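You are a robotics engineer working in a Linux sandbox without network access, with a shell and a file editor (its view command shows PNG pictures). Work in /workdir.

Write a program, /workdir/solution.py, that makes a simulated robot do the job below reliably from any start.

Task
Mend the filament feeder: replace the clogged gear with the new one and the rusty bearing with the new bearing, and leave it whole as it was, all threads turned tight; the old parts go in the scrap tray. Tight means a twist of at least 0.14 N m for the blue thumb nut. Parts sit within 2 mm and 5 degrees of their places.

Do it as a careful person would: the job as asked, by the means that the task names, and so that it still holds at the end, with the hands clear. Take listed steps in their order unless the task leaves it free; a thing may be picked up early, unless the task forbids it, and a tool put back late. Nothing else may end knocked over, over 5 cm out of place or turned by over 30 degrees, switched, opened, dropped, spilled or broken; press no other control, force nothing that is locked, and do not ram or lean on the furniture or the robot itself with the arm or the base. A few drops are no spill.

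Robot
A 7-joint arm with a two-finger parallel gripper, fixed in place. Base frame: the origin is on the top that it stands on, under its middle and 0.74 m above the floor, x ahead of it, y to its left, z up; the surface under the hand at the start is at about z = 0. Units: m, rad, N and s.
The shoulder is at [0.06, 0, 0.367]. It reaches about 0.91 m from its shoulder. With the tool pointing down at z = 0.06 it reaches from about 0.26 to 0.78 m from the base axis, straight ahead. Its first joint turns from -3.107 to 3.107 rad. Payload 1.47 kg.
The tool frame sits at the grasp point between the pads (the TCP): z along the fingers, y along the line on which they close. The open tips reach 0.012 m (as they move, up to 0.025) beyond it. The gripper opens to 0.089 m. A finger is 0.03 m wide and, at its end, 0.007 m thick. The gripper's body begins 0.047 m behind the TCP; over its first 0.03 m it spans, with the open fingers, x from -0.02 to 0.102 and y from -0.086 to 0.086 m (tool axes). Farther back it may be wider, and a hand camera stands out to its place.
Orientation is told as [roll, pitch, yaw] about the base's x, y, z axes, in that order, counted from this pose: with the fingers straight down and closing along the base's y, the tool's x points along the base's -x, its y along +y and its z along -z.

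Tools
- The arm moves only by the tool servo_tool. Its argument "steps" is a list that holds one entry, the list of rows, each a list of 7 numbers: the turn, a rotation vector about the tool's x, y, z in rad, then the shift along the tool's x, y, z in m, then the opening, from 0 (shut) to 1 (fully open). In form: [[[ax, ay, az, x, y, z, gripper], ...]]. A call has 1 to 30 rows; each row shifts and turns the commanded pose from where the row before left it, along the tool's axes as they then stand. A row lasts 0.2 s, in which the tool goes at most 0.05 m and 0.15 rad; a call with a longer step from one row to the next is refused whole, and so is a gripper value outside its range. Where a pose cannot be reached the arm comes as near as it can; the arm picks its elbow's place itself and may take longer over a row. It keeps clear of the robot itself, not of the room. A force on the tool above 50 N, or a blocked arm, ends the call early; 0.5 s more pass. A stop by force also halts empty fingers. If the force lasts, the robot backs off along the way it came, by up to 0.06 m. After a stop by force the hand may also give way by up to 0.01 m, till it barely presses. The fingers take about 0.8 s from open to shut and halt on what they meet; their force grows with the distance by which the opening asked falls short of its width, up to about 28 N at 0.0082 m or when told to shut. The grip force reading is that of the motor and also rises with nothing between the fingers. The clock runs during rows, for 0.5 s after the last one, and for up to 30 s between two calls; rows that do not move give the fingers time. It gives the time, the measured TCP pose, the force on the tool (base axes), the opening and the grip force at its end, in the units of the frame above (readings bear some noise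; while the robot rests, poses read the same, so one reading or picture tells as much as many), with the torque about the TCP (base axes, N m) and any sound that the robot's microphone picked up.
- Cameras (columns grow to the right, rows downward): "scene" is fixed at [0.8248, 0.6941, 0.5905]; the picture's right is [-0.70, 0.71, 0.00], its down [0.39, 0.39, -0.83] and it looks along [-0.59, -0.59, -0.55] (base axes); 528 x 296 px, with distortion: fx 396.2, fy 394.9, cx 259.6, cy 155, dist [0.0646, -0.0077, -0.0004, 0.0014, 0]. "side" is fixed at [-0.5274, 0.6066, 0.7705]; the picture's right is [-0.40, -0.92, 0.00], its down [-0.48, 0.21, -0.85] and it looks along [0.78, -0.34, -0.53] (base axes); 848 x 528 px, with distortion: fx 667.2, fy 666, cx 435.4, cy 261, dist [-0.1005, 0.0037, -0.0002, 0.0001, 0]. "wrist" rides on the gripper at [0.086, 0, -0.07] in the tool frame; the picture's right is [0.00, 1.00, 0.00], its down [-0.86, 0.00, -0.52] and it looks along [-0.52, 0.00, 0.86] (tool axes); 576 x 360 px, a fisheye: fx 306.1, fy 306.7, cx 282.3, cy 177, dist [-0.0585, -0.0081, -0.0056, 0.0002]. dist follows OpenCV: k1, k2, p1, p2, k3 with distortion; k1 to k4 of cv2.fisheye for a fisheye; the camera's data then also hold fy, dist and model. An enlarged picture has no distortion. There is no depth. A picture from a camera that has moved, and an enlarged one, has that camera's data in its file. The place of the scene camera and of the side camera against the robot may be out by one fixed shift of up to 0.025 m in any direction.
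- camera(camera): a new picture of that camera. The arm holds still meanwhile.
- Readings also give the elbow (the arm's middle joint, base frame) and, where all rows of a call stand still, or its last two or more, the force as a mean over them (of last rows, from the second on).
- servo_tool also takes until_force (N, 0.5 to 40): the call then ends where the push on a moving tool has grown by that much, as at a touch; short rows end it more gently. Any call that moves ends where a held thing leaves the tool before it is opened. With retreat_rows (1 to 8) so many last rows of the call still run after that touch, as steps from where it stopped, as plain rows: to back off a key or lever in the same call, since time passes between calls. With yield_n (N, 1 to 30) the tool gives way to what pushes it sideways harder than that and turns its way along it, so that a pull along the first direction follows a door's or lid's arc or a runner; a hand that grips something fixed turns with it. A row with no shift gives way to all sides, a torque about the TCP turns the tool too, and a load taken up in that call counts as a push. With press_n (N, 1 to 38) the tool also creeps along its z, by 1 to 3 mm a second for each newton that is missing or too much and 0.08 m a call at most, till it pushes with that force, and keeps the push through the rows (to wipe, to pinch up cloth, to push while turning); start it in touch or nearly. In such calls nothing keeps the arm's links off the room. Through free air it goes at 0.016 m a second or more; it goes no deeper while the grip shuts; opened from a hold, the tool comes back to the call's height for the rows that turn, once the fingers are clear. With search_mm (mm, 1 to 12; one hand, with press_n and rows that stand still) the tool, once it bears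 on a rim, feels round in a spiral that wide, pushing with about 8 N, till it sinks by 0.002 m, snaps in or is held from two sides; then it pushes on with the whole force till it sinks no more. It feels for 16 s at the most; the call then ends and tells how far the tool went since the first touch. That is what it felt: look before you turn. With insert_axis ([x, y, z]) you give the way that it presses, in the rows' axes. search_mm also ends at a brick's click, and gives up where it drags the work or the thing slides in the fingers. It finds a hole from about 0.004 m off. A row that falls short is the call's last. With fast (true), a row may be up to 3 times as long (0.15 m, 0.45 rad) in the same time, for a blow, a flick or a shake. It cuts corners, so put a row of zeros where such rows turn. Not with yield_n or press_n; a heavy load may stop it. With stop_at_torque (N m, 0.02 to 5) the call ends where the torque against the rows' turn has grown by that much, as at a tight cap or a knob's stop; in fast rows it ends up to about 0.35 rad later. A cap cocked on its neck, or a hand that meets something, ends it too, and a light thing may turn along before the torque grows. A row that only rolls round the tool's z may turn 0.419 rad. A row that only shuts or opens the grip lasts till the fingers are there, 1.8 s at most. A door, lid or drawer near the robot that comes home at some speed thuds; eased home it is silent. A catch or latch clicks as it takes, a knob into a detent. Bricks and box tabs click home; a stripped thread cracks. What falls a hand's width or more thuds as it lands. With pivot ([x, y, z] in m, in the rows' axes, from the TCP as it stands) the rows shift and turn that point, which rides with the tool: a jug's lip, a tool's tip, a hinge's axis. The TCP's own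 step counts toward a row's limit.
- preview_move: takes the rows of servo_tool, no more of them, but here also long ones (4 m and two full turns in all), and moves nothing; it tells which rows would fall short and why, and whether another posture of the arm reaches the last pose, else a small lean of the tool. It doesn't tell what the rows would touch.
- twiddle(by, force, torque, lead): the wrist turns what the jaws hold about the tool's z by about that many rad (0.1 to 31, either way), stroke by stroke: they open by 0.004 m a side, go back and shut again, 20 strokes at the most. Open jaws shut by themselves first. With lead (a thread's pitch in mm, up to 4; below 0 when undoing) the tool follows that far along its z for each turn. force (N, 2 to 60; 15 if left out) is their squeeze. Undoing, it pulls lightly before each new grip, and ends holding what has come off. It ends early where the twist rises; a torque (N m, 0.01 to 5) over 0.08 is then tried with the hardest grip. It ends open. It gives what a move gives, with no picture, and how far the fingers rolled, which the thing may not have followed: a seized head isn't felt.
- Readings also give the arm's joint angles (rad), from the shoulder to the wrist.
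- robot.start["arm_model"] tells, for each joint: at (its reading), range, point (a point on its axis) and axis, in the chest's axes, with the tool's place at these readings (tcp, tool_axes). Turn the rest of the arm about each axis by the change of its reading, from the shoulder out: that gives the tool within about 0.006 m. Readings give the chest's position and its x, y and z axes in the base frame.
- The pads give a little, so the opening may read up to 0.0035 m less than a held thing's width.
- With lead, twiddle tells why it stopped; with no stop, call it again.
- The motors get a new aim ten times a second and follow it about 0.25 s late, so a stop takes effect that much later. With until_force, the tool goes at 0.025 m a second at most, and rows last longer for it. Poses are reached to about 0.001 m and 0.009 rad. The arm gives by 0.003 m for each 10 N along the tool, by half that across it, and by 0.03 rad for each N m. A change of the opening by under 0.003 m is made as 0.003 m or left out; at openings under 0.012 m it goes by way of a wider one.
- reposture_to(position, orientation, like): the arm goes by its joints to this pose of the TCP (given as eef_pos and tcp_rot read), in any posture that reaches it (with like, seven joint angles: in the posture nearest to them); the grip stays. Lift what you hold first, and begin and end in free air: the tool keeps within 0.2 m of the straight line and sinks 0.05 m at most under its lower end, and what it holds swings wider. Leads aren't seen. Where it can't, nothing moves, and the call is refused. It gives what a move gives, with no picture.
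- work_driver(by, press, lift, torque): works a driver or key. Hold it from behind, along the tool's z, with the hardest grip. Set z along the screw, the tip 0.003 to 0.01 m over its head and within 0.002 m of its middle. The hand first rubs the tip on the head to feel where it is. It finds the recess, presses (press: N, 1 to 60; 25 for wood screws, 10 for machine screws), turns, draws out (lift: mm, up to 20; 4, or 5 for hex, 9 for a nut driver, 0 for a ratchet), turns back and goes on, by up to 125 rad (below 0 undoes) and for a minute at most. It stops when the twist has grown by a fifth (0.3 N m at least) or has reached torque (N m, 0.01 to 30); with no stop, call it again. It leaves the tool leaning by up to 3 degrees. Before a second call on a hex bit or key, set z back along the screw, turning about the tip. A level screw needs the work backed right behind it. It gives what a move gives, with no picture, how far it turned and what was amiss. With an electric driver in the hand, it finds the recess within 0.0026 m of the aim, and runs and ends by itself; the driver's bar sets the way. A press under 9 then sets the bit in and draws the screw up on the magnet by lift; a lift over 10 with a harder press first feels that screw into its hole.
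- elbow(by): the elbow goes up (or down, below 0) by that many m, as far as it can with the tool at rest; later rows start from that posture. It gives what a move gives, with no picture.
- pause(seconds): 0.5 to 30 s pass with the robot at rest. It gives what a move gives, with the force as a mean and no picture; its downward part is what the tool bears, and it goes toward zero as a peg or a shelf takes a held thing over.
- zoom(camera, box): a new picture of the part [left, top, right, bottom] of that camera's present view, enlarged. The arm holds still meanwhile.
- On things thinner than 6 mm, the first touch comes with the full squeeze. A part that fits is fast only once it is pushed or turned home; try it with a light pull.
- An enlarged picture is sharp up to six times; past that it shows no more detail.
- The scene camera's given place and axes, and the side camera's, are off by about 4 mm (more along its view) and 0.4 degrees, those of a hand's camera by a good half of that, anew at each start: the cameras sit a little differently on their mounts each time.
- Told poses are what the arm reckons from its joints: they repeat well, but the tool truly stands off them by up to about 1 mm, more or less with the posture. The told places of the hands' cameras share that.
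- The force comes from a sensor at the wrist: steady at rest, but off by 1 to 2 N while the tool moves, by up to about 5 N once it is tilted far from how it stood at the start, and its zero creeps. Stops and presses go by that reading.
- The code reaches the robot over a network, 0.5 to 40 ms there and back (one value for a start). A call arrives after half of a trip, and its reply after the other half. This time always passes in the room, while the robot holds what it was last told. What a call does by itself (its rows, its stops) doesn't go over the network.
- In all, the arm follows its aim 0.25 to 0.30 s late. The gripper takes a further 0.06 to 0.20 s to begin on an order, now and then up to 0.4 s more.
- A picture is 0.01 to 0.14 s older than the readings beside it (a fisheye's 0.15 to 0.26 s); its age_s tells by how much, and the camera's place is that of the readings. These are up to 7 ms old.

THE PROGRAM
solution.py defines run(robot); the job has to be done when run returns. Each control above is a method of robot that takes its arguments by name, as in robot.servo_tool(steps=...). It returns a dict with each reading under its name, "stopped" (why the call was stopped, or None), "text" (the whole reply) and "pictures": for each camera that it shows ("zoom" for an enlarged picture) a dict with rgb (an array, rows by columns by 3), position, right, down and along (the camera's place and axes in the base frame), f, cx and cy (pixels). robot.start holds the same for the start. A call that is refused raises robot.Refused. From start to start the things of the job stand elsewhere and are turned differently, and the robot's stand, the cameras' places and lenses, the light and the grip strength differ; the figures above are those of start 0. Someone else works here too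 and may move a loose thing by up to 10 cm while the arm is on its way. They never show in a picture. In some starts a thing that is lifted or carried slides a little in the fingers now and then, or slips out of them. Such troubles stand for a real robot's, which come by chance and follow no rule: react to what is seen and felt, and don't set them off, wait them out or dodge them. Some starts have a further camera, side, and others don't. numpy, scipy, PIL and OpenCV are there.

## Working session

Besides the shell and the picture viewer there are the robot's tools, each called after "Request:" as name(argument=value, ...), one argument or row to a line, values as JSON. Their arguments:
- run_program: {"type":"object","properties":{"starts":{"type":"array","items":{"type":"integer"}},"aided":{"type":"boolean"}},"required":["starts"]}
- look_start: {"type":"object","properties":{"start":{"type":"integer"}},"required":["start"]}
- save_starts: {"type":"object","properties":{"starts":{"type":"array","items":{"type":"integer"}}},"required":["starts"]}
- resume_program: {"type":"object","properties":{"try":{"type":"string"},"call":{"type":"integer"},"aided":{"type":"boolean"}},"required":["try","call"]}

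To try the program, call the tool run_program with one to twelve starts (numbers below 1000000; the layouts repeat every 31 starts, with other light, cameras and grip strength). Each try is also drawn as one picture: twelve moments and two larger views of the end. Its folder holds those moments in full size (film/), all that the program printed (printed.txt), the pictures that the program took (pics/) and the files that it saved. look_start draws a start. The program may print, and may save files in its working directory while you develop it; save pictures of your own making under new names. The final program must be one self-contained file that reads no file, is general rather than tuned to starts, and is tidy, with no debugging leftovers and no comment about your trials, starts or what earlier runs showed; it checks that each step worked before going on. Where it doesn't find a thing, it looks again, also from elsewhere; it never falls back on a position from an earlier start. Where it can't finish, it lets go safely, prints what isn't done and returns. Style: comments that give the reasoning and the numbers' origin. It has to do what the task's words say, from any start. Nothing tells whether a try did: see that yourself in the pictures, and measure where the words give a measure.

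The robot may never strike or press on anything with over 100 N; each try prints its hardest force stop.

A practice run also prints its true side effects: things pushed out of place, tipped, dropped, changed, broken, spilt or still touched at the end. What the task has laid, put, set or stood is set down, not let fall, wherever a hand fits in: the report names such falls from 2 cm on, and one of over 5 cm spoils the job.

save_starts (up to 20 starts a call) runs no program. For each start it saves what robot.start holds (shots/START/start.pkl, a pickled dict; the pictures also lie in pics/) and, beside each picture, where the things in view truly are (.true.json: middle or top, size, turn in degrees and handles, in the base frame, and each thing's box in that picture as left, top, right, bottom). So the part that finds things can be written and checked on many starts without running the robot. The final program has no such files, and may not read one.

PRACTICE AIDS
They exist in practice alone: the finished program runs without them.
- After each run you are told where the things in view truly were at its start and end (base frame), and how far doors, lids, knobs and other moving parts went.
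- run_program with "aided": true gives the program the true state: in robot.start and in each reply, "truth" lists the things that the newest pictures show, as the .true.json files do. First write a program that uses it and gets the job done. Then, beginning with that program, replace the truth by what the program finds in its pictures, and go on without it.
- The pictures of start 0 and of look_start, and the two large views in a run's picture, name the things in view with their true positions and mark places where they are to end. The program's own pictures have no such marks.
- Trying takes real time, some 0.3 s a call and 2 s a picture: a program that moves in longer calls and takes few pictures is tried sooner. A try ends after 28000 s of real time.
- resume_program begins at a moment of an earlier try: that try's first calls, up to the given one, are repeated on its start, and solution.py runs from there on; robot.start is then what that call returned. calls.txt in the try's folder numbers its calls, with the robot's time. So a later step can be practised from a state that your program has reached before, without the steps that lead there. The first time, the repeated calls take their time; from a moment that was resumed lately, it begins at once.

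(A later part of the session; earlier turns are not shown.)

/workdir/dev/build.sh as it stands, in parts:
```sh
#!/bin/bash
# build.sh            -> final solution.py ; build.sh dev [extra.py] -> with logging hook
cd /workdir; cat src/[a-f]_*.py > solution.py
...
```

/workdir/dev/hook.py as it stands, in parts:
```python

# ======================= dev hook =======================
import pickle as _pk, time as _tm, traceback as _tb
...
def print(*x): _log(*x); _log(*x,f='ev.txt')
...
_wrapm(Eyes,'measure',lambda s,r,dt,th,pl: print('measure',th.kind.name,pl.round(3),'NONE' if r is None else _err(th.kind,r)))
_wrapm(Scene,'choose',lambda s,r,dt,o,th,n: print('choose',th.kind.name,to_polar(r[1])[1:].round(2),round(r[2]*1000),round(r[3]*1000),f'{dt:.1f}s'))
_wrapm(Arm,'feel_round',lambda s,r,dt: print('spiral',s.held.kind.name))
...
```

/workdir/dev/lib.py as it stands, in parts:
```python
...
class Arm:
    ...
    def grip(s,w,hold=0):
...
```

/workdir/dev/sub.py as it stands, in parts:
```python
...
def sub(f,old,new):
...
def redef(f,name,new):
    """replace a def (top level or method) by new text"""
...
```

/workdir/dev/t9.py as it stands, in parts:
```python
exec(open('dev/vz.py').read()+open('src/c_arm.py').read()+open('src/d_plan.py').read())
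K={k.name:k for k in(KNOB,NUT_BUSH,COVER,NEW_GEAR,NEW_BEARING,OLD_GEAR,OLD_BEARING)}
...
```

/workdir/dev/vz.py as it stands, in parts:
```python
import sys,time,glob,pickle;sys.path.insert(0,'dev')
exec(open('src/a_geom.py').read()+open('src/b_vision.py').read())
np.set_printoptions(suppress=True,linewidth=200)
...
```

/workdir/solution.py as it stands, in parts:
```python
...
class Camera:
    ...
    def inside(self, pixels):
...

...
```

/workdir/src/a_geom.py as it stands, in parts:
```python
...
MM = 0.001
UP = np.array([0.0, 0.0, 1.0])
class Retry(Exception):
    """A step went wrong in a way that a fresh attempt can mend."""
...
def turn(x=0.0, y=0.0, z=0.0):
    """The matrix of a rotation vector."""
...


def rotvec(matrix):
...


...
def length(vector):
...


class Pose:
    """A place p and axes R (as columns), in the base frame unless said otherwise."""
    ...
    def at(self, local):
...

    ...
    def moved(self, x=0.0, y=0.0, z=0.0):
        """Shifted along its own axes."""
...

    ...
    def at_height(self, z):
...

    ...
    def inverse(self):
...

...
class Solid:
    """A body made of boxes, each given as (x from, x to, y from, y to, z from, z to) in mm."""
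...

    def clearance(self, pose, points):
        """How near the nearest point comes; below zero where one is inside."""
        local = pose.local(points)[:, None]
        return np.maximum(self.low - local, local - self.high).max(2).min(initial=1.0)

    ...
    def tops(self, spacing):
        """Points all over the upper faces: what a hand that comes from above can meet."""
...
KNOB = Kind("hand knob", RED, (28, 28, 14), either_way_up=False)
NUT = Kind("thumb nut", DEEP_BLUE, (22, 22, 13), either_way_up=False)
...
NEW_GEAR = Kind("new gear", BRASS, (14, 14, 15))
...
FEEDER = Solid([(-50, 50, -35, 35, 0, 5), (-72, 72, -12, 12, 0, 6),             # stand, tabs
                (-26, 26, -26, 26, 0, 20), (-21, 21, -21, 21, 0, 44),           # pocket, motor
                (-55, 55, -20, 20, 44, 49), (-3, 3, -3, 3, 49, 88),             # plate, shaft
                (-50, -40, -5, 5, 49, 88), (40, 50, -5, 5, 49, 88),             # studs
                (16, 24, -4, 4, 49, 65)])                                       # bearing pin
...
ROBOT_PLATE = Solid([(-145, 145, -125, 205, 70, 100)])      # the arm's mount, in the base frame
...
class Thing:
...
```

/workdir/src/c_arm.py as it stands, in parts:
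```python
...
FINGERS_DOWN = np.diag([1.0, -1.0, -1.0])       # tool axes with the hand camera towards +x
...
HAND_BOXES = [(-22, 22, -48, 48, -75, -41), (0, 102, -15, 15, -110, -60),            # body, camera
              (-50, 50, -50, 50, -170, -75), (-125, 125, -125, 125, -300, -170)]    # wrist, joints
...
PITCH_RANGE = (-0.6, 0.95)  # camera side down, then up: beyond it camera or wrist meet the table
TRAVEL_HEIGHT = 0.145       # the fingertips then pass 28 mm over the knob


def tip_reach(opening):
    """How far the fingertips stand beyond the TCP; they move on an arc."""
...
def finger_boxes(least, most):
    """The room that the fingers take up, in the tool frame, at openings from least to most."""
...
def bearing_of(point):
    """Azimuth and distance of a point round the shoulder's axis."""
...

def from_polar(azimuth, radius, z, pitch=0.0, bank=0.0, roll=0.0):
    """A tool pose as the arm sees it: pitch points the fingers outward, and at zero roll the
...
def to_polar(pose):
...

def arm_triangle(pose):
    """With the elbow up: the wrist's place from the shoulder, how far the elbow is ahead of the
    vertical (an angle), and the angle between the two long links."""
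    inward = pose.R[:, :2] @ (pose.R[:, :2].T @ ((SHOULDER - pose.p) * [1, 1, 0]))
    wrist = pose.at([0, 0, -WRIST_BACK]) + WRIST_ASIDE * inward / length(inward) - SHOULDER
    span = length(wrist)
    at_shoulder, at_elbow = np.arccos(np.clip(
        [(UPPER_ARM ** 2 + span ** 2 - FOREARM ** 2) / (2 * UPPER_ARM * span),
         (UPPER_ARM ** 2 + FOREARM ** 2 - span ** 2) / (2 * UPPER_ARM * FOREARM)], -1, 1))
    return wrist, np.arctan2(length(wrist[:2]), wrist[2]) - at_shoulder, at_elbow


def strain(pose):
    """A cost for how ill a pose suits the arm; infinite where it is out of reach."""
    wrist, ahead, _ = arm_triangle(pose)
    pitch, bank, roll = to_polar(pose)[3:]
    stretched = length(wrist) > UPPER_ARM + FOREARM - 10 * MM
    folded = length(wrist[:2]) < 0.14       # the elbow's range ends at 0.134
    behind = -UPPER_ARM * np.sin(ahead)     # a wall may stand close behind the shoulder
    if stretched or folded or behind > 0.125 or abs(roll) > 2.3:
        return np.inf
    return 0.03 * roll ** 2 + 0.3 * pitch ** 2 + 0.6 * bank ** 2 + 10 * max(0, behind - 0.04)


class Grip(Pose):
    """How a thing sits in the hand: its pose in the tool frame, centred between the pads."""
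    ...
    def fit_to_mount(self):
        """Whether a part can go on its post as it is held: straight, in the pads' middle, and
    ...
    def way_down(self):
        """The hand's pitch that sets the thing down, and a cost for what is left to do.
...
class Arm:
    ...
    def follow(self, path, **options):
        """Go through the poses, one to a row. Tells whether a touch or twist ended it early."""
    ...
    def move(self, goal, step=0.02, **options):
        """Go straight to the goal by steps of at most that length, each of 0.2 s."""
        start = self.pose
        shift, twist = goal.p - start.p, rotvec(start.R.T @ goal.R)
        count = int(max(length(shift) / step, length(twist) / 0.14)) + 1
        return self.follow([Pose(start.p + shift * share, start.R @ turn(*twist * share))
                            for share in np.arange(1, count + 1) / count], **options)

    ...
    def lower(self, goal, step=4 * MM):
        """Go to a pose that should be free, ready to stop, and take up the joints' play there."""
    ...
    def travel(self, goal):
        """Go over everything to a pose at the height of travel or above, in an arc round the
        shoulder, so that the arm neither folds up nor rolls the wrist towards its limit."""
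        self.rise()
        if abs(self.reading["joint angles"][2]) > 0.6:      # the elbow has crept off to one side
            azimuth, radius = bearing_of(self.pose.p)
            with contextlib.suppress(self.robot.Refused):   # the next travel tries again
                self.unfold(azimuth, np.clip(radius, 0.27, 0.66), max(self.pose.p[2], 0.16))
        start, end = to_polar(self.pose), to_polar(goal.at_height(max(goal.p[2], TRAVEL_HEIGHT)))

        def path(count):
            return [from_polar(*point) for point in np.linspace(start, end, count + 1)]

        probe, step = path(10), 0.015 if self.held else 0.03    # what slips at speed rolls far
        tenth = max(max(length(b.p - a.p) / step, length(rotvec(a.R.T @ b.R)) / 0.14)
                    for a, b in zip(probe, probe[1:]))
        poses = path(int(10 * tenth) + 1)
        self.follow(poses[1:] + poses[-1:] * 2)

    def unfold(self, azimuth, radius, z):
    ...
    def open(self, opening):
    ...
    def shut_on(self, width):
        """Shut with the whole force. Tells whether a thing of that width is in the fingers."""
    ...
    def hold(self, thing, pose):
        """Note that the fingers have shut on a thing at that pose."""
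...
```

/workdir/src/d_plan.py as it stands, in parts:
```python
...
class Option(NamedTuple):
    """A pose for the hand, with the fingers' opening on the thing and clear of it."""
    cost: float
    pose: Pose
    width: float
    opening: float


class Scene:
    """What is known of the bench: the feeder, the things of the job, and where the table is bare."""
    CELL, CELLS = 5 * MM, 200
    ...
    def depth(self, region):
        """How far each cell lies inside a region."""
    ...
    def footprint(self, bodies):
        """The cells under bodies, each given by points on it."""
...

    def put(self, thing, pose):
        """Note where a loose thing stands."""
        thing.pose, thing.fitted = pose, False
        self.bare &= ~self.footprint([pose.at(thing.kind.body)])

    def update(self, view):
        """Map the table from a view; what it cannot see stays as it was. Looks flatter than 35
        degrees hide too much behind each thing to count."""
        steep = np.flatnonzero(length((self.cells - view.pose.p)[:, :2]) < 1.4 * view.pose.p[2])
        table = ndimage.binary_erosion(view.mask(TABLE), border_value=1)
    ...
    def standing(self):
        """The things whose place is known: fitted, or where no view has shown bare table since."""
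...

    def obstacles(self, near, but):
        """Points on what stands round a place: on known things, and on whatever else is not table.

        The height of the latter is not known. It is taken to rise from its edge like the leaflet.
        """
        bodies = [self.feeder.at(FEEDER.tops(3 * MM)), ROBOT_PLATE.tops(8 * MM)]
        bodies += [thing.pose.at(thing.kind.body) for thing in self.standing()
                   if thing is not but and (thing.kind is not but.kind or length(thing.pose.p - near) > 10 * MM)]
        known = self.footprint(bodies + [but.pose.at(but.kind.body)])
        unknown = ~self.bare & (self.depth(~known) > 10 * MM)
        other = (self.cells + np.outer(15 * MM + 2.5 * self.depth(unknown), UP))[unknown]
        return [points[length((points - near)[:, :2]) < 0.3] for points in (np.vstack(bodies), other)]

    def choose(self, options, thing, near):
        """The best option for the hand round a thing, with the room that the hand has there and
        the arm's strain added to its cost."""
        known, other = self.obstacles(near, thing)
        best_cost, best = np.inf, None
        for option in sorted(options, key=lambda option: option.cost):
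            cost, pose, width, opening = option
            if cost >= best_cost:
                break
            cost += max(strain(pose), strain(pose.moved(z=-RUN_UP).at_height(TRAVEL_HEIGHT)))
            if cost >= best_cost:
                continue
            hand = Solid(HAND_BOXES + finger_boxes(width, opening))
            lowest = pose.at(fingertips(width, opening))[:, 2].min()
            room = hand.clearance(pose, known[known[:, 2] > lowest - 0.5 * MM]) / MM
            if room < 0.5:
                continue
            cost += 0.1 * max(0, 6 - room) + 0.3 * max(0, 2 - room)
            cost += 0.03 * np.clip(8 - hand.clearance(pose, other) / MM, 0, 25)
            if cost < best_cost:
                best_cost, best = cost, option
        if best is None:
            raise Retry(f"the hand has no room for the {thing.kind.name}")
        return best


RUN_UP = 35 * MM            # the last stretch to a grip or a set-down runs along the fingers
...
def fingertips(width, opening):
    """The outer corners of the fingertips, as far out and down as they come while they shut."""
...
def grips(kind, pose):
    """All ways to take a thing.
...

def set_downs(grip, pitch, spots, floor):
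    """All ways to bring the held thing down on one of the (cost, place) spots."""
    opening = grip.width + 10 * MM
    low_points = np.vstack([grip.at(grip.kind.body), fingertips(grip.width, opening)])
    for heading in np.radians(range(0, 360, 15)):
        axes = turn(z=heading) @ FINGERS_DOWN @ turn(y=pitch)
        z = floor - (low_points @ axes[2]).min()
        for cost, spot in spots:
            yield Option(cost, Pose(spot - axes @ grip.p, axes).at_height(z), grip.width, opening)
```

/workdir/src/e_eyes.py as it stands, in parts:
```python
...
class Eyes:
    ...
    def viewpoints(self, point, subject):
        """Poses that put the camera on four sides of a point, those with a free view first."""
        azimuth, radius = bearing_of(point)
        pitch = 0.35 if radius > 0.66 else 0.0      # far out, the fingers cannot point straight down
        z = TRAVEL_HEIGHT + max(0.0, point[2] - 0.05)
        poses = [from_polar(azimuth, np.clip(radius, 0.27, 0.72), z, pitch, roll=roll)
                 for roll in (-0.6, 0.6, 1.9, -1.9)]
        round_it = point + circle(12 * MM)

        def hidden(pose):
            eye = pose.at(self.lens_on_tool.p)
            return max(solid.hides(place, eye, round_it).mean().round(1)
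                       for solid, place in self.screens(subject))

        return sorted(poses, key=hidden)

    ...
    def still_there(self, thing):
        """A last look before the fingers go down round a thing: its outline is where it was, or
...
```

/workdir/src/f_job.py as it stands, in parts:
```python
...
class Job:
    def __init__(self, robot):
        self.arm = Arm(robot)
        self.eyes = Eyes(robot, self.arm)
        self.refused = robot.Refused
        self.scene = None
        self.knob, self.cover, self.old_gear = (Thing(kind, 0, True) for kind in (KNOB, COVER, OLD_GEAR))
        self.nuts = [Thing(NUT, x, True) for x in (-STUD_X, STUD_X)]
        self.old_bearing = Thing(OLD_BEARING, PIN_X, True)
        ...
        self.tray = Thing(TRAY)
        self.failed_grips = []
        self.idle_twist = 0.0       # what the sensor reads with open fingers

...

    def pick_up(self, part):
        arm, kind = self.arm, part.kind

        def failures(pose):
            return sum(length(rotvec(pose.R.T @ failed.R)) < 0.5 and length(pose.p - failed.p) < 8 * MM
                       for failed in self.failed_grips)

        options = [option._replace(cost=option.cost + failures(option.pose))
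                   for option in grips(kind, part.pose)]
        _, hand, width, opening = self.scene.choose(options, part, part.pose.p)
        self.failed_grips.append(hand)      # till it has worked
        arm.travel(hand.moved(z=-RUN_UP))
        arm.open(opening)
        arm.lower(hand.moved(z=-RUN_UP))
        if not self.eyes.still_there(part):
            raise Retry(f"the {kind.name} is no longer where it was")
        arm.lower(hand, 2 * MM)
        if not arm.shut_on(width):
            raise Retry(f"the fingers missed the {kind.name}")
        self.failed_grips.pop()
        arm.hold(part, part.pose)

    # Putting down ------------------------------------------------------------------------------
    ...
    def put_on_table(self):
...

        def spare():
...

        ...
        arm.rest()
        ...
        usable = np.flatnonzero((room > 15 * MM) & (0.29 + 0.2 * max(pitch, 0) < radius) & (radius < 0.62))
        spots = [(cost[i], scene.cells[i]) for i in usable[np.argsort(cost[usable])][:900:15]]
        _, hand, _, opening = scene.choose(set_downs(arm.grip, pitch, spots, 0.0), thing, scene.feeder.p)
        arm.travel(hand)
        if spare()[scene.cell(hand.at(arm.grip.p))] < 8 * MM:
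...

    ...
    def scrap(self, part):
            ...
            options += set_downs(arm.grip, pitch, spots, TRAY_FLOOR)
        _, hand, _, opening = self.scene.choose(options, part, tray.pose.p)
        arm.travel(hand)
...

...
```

```bash
cd /workdir; cat > /tmp/e.py <<'EOF'
import sys; sys.path.insert(0,'dev')
from sub import *
sub('c_arm.py','''        start, end = to_polar(self.pose), to_polar(goal.at_height(max(goal.p[2], TRAVEL_HEIGHT)))

        def path(count):
            return [from_polar(*point) for point in np.linspace(start, end, count + 1)]

        probe, step = path(10), 0.015 if self.held else 0.03    # what slips at speed rolls far
        tenth = max(max(length(b.p - a.p) / step, length(rotvec(a.R.T @ b.R)) / 0.14)
                    for a, b in zip(probe, probe[1:]))
        poses = path(int(10 * tenth) + 1)
        self.follow(poses[1:] + poses[-1:] * 2)
''','''        start, end = to_polar(self.pose), to_polar(goal.at_height(max(goal.p[2], TRAVEL_HEIGHT)))
        # A steep pitch near the arm takes the wrist through straight, where any turn to the side
        # swings the elbow far out: pitch on the spot.
        upright = [point * [1, 1, 1, 0, 1, 1] for point in (start, end)
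                   if point[3] > 0.5 and point[1] < UPRIGHT_REACH]
        step = 0.015 if self.held else 0.03     # what slips at speed rolls far
        poses = [pose for leg in itertools.pairwise([start, *upright, end]) for pose in arc(*leg, step)]
        self.follow(poses + poses[-1:] * 2)
''')
sub('c_arm.py','np.clip(radius, 0.27, 0.66)','np.clip(radius, 0.27, UPRIGHT_REACH)')
sub('c_arm.py','''TRAVEL_HEIGHT = 0.145       # the fingertips then pass 28 mm over the knob
''','''TRAVEL_HEIGHT = 0.145       # the fingertips then pass 28 mm over the knob
UPRIGHT_REACH = 0.66        # from the shoulder's axis, with the fingers straight down at that height
ROW_TURN = 0.14             # a row may turn by 0.15
''')
sub('c_arm.py','length(twist) / 0.14','length(twist) / ROW_TURN')
sub('e_eyes.py','''        pitch = 0.35 if radius > 0.66 else 0.0      # far out, the fingers cannot point straight down
''','''        pitch = 0.35 if radius > UPRIGHT_REACH else 0.0
''')
sub('c_arm.py','''def arm_triangle(pose):''','''def arc(start, end, step):
    """The rows' poses from one polar pose to another, at most a step apart."""
    def poses(count):
        return [from_polar(*point) for point in np.linspace(start, end, count + 1)]

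    rows_to_a_tenth = max(max(length(b.p - a.p) / step, length(rotvec(a.R.T @ b.R)) / ROW_TURN)
                          for a, b in itertools.pairwise(poses(10)))
    return poses(int(10 * rows_to_a_tenth) + 1)[1:]


def arm_triangle(pose):''')
sub('c_arm.py','''    return 0.03 * roll ** 2 + 0.3 * pitch ** 2 + 0.6 * bank ** 2 + 10 * max(0, behind - 0.04)
''','''    swing = abs(bank) * max(0, pitch - 0.4)     # of the elbow, with the wrist nearly straight
    return (0.03 * roll ** 2 + 0.3 * pitch ** 2 + 0.6 * bank ** 2 + 4 * swing
            + 10 * max(0, behind - 0.04))
''')
sub('d_plan.py','''            cost += 0.03 * np.clip(8 - hand.clearance(pose, other) / MM, 0, 25)
''','''            room = min(hand.clearance(place, other) for place in (pose, pose.moved(z=-RUN_UP))) / MM
            cost += 0.04 * max(0, 8 - room)
''')
redef('d_plan.py','set_downs','''
def set_downs(grip, pitch, spots, floor):
    """All ways to bring the held thing down on one of the (cost, place) spots."""
    opening = grip.width + 10 * MM
    low_points = np.vstack([grip.at(grip.kind.body), fingertips(grip.width, opening)])
    pitched = FINGERS_DOWN @ turn(y=pitch)
    z = floor - (low_points @ pitched[2]).min()
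    for (cost, spot), roll in itertools.product(spots, np.radians(range(-120, 121, 15))):
        axes = turn(z=bearing_of(spot)[0] + roll) @ pitched
        yield Option(cost, Pose(spot - axes @ grip.p, axes).at_height(z), grip.width, opening)


def strain_to_stand_up(kind, pose):
    """How ill the next grip suits the arm, where a thing is left on its rim at that pose."""
    if pose.tilt < 0.5:
        return 0.0
    top = np.arctan2(pose.R[1, 2], pose.R[0, 2])
    hands = [Pose(pose.p, turn(z=heading) @ FINGERS_DOWN @ turn(y=PITCH_RANGE[0]))
             for heading in ([top, top + np.pi] if kind.either_way_up else [top])]
    return min(1.0, *(strain(hand.moved(z=-2 * RUN_UP).at_height(TRAVEL_HEIGHT)) for hand in hands))
''')
sub('f_job.py','''[:900:15]]
        _, hand, _, opening = scene.choose(set_downs(arm.grip, pitch, spots, 0.0), thing, scene.feeder.p)
''','''[:3000:25]]
        options = [option.dearer(strain_to_stand_up(thing.kind, option.pose @ arm.grip))
                   for option in set_downs(arm.grip, pitch, spots, 0.0)]
        _, hand, _, opening = scene.choose(options, thing)
''')
sub('d_plan.py','''    opening: float
''','''    opening: float

    def dearer(self, cost):
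        return self._replace(cost=self.cost + cost)
''')
redef('d_plan.py','obstacles','''
    def obstacles(self, but):
        """Points on all but one of the known things, and points on whatever else is not table.

        The height of the latter is not known. It is taken to rise from its edge like the leaflet.
        """
        bodies = [self.feeder.at(FEEDER.tops(3 * MM)), ROBOT_PLATE.tops(8 * MM)]
        bodies += [thing.pose.at(thing.kind.body) for thing in self.standing() if thing is not but]
        known = self.footprint(bodies + [but.pose.at(but.kind.body)])
        unknown = ~self.bare & (self.depth(~known) > 10 * MM)
        other = (self.cells + np.outer(15 * MM + 2.5 * self.depth(unknown), UP))[unknown]
        return np.vstack(bodies), other[other[:, 2] < 0.4]
''')
redef('d_plan.py','choose','''
    def choose(self, options, thing):
        """The best option for the hand round a thing, with the arm's strain and any lack of room
        for the hand added to its cost."""
        known, other = self.obstacles(thing)
        best_cost, best = np.inf, None
        for option in sorted(options, key=lambda option: option.cost):
            cost, pose, width, opening = option
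            if cost >= best_cost:
                break
            run_up = pose.moved(z=-RUN_UP)
            cost += max(strain(pose), strain(run_up.at_height(TRAVEL_HEIGHT)))
            if cost >= best_cost:
                continue
            hand = Solid(HAND_BOXES + finger_boxes(width, opening))
            lowest = pose.at(fingertips(width, opening))[:, 2].min()
            room = hand.clearance(pose, known[known[:, 2] > lowest - 0.5 * MM]) / MM
            if room < 0.5:
                continue
            cost += 0.1 * max(0, 6 - room) + 0.3 * max(0, 2 - room)
            room = min(hand.clearance(pose, other), hand.clearance(run_up, other)) / MM
            cost += 0.04 * max(0, 8 - room)
            if cost < best_cost:
                best_cost, best = cost, option
        if best is None:
            raise Retry(f"the hand has no room for the {thing.kind.name}")
        return best
''')
redef('a_geom.py','clearance','''
    def clearance(self, pose, points, most=10 * MM):
        """How near the nearest point comes, up to a limit; below zero where one is inside."""
        local = pose.local(points)
        local = local[((local > self.low.min(0) - most) & (local < self.high.max(0) + most)).all(1), None]
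        return np.maximum(self.low - local, local - self.high).max(2).min(initial=most)
''')
redef('d_plan.py','put','''
    def put(self, thing, pose):
        """Note where a loose thing stands. Where its twin was thought to stand, they swap."""
        for twin in self.things:
            if twin.kind is thing.kind and twin.pose and length(twin.pose.p - pose.p) < 10 * MM:
                twin.pose = thing.pose
        thing.pose, thing.fitted = pose, False
        self.bare &= ~self.footprint([pose.at(thing.kind.body)])
''')
sub('f_job.py','self.scene.choose(options, part, tray.pose.p)','self.scene.choose(options, part)')
redef('f_job.py','pick_up','''
    def pick_up(self, part):
        arm, kind = self.arm, part.kind

        def repeats(pose):
            return sum(length(pose.p - tried.p) < 8 * MM and length(rotvec(pose.R.T @ tried.R)) < 0.5
                       for tried in self.tried_grips)

        options = [option.dearer(repeats(option.pose)) for option in grips(kind, part.pose)]
        _, hand, width, opening = self.scene.choose(options, part)
        self.tried_grips.append(hand)
        arm.travel(hand.moved(z=-RUN_UP))
        arm.open(opening)
        arm.lower(hand.moved(z=-RUN_UP))
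        if not self.eyes.still_there(part):
            raise Retry(f"the {kind.name} is no longer where it was")
        arm.lower(hand, 2 * MM)
        if not arm.shut_on(width):
            raise Retry(f"the fingers missed the {kind.name}")
        self.tried_grips.clear()
        arm.hold(part, part.pose)
''')
s=open('src/f_job.py').read().replace('self.tried_grips','self.failed_grips').replace('tried.p','failed.p').replace('tried.R','failed.R').replace('for tried in','for failed in').replace('repeats','failures').replace("self.failed_grips.append(hand)\n","self.failed_grips.append(hand)      # till it has worked\n")
open('src/f_job.py','w').write(s)
sub('/workdir/dev/hook.py','lambda s,r,dt,o,th,n:','lambda s,r,dt,o,th:')
EOF
python /tmp/e.py; dev/build.sh; python --version; cat > dev/o1.py <<'EOF'
# offline check of the regrip plans from random fallen poses
import sys,time
exec(open('solution.py').read().split('# ======================= dev hook')[0])
np.set_printoptions(suppress=True,linewidth=200,precision=2)
def case(i):
    rng=np.random.default_rng(i);kind=[NUT,KNOB,NEW_GEAR][i%3];tilt=np.pi if i%4==0 and kind is not NEW_GEAR else np.pi/2
    feeder=Pose([rng.uniform(.3,.55),0,0],turn(z=rng.uniform(0,6.3)));th=Thing(kind)
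    s=Scene(feeder,[th]);s.bare[:]=(s.cells[:,0]<.68)&(s.cells[:,1]>-.17);s.bare&=~s.footprint([feeder.at(FEEDER.tops(.003))])
    s.put(th,Pose(feeder.at([0,rng.choice([-.08,.08]),kind.height/2 if tilt>2 else kind.width/2]),turn(z=rng.uniform(0,6.3))@turn(x=tilt)));out=[];t=time.process_time()
    for i in range(6):
        o=s.choose(list(grips(kind,th.pose)),th);g=Grip(kind,o.pose.inverse()@th.pose)
        if g.fit_to_mount(): out.append('OK'); break
        pitch,c=g.way_down()
        room,radius=s.depth(s.bare)-kind.length/2,bearing_of(s.cells)[1]
        cost=2*length(s.cells-feeder.p)+30*np.maximum(0,.04-room)
        u=np.flatnonzero((room>.015)&(.29+.2*max(pitch,0)<radius)&(radius<.62))
        spots=[(cost[i],s.cells[i]) for i in u[np.argsort(cost[u])][:3000:25]]
        o2=s.choose([x.dearer(strain_to_stand_up(kind,x.pose@g)) for x in set_downs(g,pitch,spots,0)],th);P=o2.pose@g
        out.append(f'{"F" if g.by_faces else "w"}{to_polar(o.pose)[[1,3,4,5]]}>{to_polar(o2.pose)[[1,3,5]]}={np.degrees(np.arccos(P.R[2,2])):.0f}'.replace('0.','.').replace('  ',' '))
        if P.tilt<.5: P=Pose([*P.p[:2],kind.height/2])
        else: P=Pose([*P.p[:2],kind.width/2],turn(z=np.arctan2(P.R[1,2],P.R[0,2]))@turn(y=np.pi/2))
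        s.bare|=s.footprint([th.pose.at(kind.body)]);s.put(th,P)
    return ' '.join([kind.name[-4:],*out,f'{time.process_time()-t:.0f}s'])
from multiprocessing import Pool
print(*Pool(2).map(case,range(18)),sep='\n')
EOF
OMP_NUM_THREADS=1 python dev/o1.py
```

```text
1664 solution.py
Python 3.13.15
 nut w[ .48 -.19 .58 -1.24]>[ .47 .95 -. ]=91 w[ .5 -.27 .17 .05]>[ .49 .95 -. ]=21 OK 2s
knob F[ .35 -.  -.  .09]>[ .41 -.  -1.31]=90 w[ .42 -.51 -.13 .22]>[ .47 .95 -. ]=6 OK 2s
gear w[ .39 -.18 -.3  1.01]>[.48 .3 1.2 ]=16 OK 1s
 nut w[ .34 .03 .39 -2.12]>[.48 .3 1.2 ]=16 OK 1s
knob w[ .49 -.26 .04 -.14]>[ .5  .95 -. ]=111 w[ .52 -.18 .17 .04]>[ .48 .95 -. ]=26 OK 4s
gear F[.37 .  .  1.26]>[ .52 -.  -1.31]=90 F[ .52 -.  -.  -1.31]>[ .36 -.  -1.31]=90 F[ .36 -.  -.  -1.31]>[ .53 -.  -1.31]=90 F[ .53 -.  -.  -1.31]>[ .36 -.  -1.31]=90 F[ .36 -.  -.  -1.31]>[ .53 -.  -1.31]=90 F[ .53 -.  -.  -1.31]>[ .36 -.  -1.31]=90 5s
 nut F[ .31 .  -.  .64]>[ .45 -.  1.31]=90 w[ .46 -.31 .24 -.18]>[ .49 .95 -. ]=16 OK 2s
knob w[ .46 -.34 -.1  .28]>[ .48 .95 -. ]=16 OK 1s
gear w[ .33 -.31 .16 -.46]>[.48 .3 1.2 ]=164 OK 1s
 nut F[ .54 -.  -.  1.42]>[ .37 -.  -1.31]=90 F[ .37 .  -.  -1.31]>[ .37 -.  -1.31]=90 w[ .38 -.3  .09 .3 ]>[ .48 .95 -. ]=21 OK 2s
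knob F[ .4  .  .  -.89]>[ .41 -.  -1.31]=90 w[ .43 -.55 .02 .31]>[.46 .95 . ]=6 OK 2s
gear F[ .28 .  .  -.47]>[ .29 -.  -1.31]=90 w[ .3 -.34 -.09 .24]>[.51 .95 . ]=16 OK 2s
 nut w[ .29 -.2  .16 -.67]>[.48 .3 1.2 ]=111 w[ .48 -.1 -.34 1.28]>[.48 .31 1.19]=16 OK 4s
knob F[.4 .  .  1.37]>[ .52 -.  1.31]=90 w[ .52 -.09 .38 -.2 ]>[ .49 .95 -. ]=26 OK 2s
gear F[.51 .05 .07 .97]>[ .38 -.  1.31]=90 F[ .38 -.  -.  1.31]>[ .52 -.  -1.31]=90 F[ .52 .  -.  -1.31]>[ .38 -.  1.31]=90 F[ .38 -.  -.  1.31]>[ .52 -.  -1.31]=90 F[ .52 .  -.  -1.31]>[ .38 -.  1.31]=90 F[ .38 -.  -.  1.31]>[ .52 -.  -1.31]=90 5s
 nut w[ .34 -.07 -.16 1.18]>[ .48 .95 -. ]=26 OK 1s
knob w[ .36 -.31 .16 -.45]>[ .46 .95 -. ]=106 w[ .49 -.36 .16 .07]>[.48 .3 1.19]=16 OK 4s
gear F[.52 .06 .06 .74]>[ .38 -.  -1.31]=90 w[.38 .68 .17 .21]>[ .42 -.59 .21]=16 OK 2s
```

```bash
cd /workdir && wc -l src/* && cat src/d_plan.py
```

```text
  247 src/a_geom.py
  280 src/b_vision.py
  319 src/c_arm.py
  197 src/d_plan.py
  205 src/e_eyes.py
  416 src/f_job.py
 1664 total
# ---------------------------------------------------------------------------------------------
# Where there is room, and how to grip
# ---------------------------------------------------------------------------------------------

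class Option(NamedTuple):
    """A pose for the hand, with the fingers' opening on the thing and clear of it."""
    cost: float
    pose: Pose
    width: float
    opening: float

    def dearer(self, cost):
        return self._replace(cost=self.cost + cost)


class Scene:
    """What is known of the bench: the feeder, the things of the job, and where the table is bare."""
    CELL, CELLS = 5 * MM, 200

    def __init__(self, feeder, things):
        self.feeder, self.things = feeder, things
        self.corner = feeder.p[:2] - self.CELL * self.CELLS / 2
        indices = np.indices((self.CELLS, self.CELLS)).reshape(2, -1).T
        self.cells = np.c_[self.corner + indices * self.CELL, np.zeros(len(indices))]
        self.bare = np.zeros(len(indices), bool)
        for thing in things:
            if thing.fitted:
                thing.pose = self.seat(thing)

    def seat(self, part):
        return self.feeder.moved(x=part.seat_x, z=FOOT_HEIGHT[part.kind] + part.kind.height / 2)

    def indices(self, points):
        steps = ((points[..., :2] - self.corner) / self.CELL).round()
        return np.clip(steps, 0, self.CELLS - 1).astype(np.int32)

    def cell(self, point):
        return self.indices(point) @ [self.CELLS, 1]

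    def depth(self, region):
        """How far each cell lies inside a region."""
        return ndimage.distance_transform_edt(region.reshape(self.CELLS, -1)).ravel() * self.CELL

    def footprint(self, bodies):
        """The cells under bodies, each given by points on it."""
        covered = np.zeros((self.CELLS, self.CELLS), np.uint8)
        for body in bodies:
            cv2.fillConvexPoly(covered, cv2.convexHull(self.indices(body)[:, ::-1].copy()), 1)
        return covered.ravel() > 0

    def put(self, thing, pose):
        """Note where a loose thing stands. Where its twin was thought to stand, they swap."""
        for twin in self.things:
            if twin.kind is thing.kind and twin.pose and length(twin.pose.p - pose.p) < 10 * MM:
                twin.pose = thing.pose
        thing.pose, thing.fitted = pose, False
        self.bare &= ~self.footprint([pose.at(thing.kind.body)])

    def update(self, view):
        """Map the table from a view; what it cannot see stays as it was. Looks flatter than 35
        degrees hide too much behind each thing to count."""
        steep = np.flatnonzero(length((self.cells - view.pose.p)[:, :2]) < 1.4 * view.pose.p[2])
        table = ndimage.binary_erosion(view.mask(TABLE), border_value=1)
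        self.bare[steep] &= ~view.sees(self.cells[steep], margin=6 * MM)
        self.bare[steep] |= view.sample(table, self.cells[steep])
        # Blue specks, as in the leaflet's print, are not table: ask for 25 square cm in one piece.
        pieces = ndimage.label(self.bare.reshape(self.CELLS, -1))[0].ravel()
        self.bare &= np.bincount(pieces)[pieces] * self.CELL ** 2 > 0.0025

    def standing(self):
        """The things whose place is known: fitted, or where no view has shown bare table since."""
        return [thing for thing in self.things if thing.fitted or (thing.pose and self.bare[
            self.cell((thing.pose.at(thing.kind.body) + thing.pose.p) / 2)].mean() < 0.5)]

    def may_lie_at(self, point, kind, view):
        """Whether something that a view shows there is within reach and on the bench, the feeder
        or the tray. The leaflet pictures every part, and the hand must not go there for them."""
        distance = length((point - self.feeder.p)[:2])
        if distance > 0.47 or not 0.14 < bearing_of(point)[1] < 0.85 or not -0.03 < point[2] < 0.12:
            return False
        trays = [thing.pose for thing in self.things if thing.kind is TRAY and thing.pose]
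        round_it = point + circle(kind.length / 2 + 15 * MM)
        return (distance < 0.08 + kind.length / 2
                or any(TRAY.solid.clearance(tray, point * [[1, 1, 0]]) < 10 * MM for tray in trays)
                or view.share(BENCH, round_it) > 0.5)

    def obstacles(self, but):
        """Points on all but one of the known things, and points on whatever else is not table.

        The height of the latter is not known. It is taken to rise from its edge like the leaflet.
        """
        bodies = [self.feeder.at(FEEDER.tops(3 * MM)), ROBOT_PLATE.tops(8 * MM)]
        bodies += [thing.pose.at(thing.kind.body) for thing in self.standing() if thing is not but]
        known = self.footprint(bodies + [but.pose.at(but.kind.body)])
        unknown = ~self.bare & (self.depth(~known) > 10 * MM)
        other = (self.cells + np.outer(15 * MM + 2.5 * self.depth(unknown), UP))[unknown]
        return np.vstack(bodies), other[other[:, 2] < 0.4]

    def choose(self, options, thing):
        """The best option for the hand round a thing, with the arm's strain and any lack of room
        for the hand added to its cost."""
        known, other = self.obstacles(thing)
        best_cost, best = np.inf, None
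        for option in sorted(options, key=lambda option: option.cost):
            cost, pose, width, opening = option
            if cost >= best_cost:
                break
            run_up = pose.moved(z=-RUN_UP)
            cost += max(strain(pose), strain(run_up.at_height(TRAVEL_HEIGHT)))
            if cost >= best_cost:
                continue
            hand = Solid(HAND_BOXES + finger_boxes(width, opening))
            lowest = pose.at(fingertips(width, opening))[:, 2].min()
            room = hand.clearance(pose, known[known[:, 2] > lowest - 0.5 * MM]) / MM
            if room < 0.5:
                continue
            cost += 0.1 * max(0, 6 - room) + 0.3 * max(0, 2 - room)
            room = min(hand.clearance(pose, other), hand.clearance(run_up, other)) / MM
            cost += 0.04 * max(0, 8 - room)
            if cost < best_cost:
                best_cost, best = cost, option
        if best is None:
            raise Retry(f"the hand has no room for the {thing.kind.name}")
        return best


RUN_UP = 35 * MM            # the last stretch to a grip or a set-down runs along the fingers
TIP_GAP = 1.5 * MM          # between the fingertips and what a gripped thing stands on


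def fingertips(width, opening):
    """The outer corners of the fingertips, as far out and down as they come while they shut."""
    return np.array(list(itertools.product([-1, 1], [-1, 1], [1]))) * [
        PAD_HALF_WIDTH, opening / 2 + PAD_THICKNESS, tip_reach(width)]


def grip_axes(kind, pose):
    """The hand's orientations that close across a thing's width or on its faces."""
    if kind.round and pose.tilt > 0.01:     # start with a level line of closing
        pose = pose.turned(z=np.arctan2(pose.R[2, 1], pose.R[2, 0]))
    closings = [turn(z=spin) for spin in np.radians(range(0, 360, 10 if kind.round else 180))]
    closings += [turn(x=np.pi / 2), turn(x=-np.pi / 2)]
    for closing, lean in itertools.product(closings, np.radians(range(-180, 180, 5))):
        axes = pose.R @ closing @ FINGERS_DOWN @ turn(y=lean)
        pitch, bank = np.arcsin(np.clip(axes[2, :2], -1, 1))
        if axes[2, 2] < -0.5 and abs(bank) < 0.53 and abs(pitch - np.clip(pitch, *PITCH_RANGE)) < 0.02:
            yield axes


def grips(kind, pose):
    """All ways to take a thing.

    A grip straight along the bore costs nothing. Any other costs 1 or more, as the thing must
    then be put down and taken anew; it serves for things that are far, hemmed in or fallen over.
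    """
    floor = max(0.0, pose.at(kind.body)[:, 2].min())
    offsets = np.array([0, -10, 10] if kind.round else [0, -12, 12, -26, 26]) * MM
    for axes in grip_axes(kind, pose):
        centred = Grip(kind, Pose([0, 0, 0], axes.T @ pose.R))
        width, to_do = centred.width, centred.way_down()[1]
        # The larger gap keeps the fingertips over the feeder's stand, 5 mm high.
        for x, margin, gap in itertools.product(offsets, (7 * MM, 2.5 * MM), (TIP_GAP, 5.8 * MM)):
            drop = (fingertips(width, width + 2 * margin) @ axes[2]).min()
            z = (pose.p[2] - x * axes[2, 0] + drop - floor - gap) / axes[2, 2]
            if centred.tilt < 0.01:
                z = max(z, tip_reach(width) + TIP_GAP - kind.height / 2)
            grip = Grip(kind, Pose([x, 0, z], centred.R))
            contact = grip.contact()
            if contact < 2.9 * MM:
                continue
            cost = 0.08 * max(0, 7 - contact / MM) + (margin < 5 * MM) * (0.3 + 0.5 * pose.tilt)
            if centred.tilt > 0.01 or not grip.fit_to_mount():
                cost += 1 + to_do + 30 * abs(x)
            yield Option(cost, Pose(pose.p - axes @ grip.p, axes), width, width + 2 * margin)


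def set_downs(grip, pitch, spots, floor):
    """All ways to bring the held thing down on one of the (cost, place) spots."""
    opening = grip.width + 10 * MM
    low_points = np.vstack([grip.at(grip.kind.body), fingertips(grip.width, opening)])
    pitched = FINGERS_DOWN @ turn(y=pitch)
    z = floor - (low_points @ pitched[2]).min()
    for (cost, spot), roll in itertools.product(spots, np.radians(range(-120, 121, 15))):
        axes = turn(z=bearing_of(spot)[0] + roll) @ pitched
        yield Option(cost, Pose(spot - axes @ grip.p, axes).at_height(z), grip.width, opening)


def strain_to_stand_up(kind, pose):
    """How ill the next grip suits the arm, where a thing is left on its rim at that pose."""
    if pose.tilt < 0.5:
        return 0.0
    top = np.arctan2(pose.R[1, 2], pose.R[0, 2])
    hands = [Pose(pose.p, turn(z=heading) @ FINGERS_DOWN @ turn(y=PITCH_RANGE[0]))
             for heading in ([top, top + np.pi] if kind.either_way_up else [top])]
    return min(1.0, *(strain(hand.moved(z=-2 * RUN_UP).at_height(TRAVEL_HEIGHT)) for hand in hands))
```

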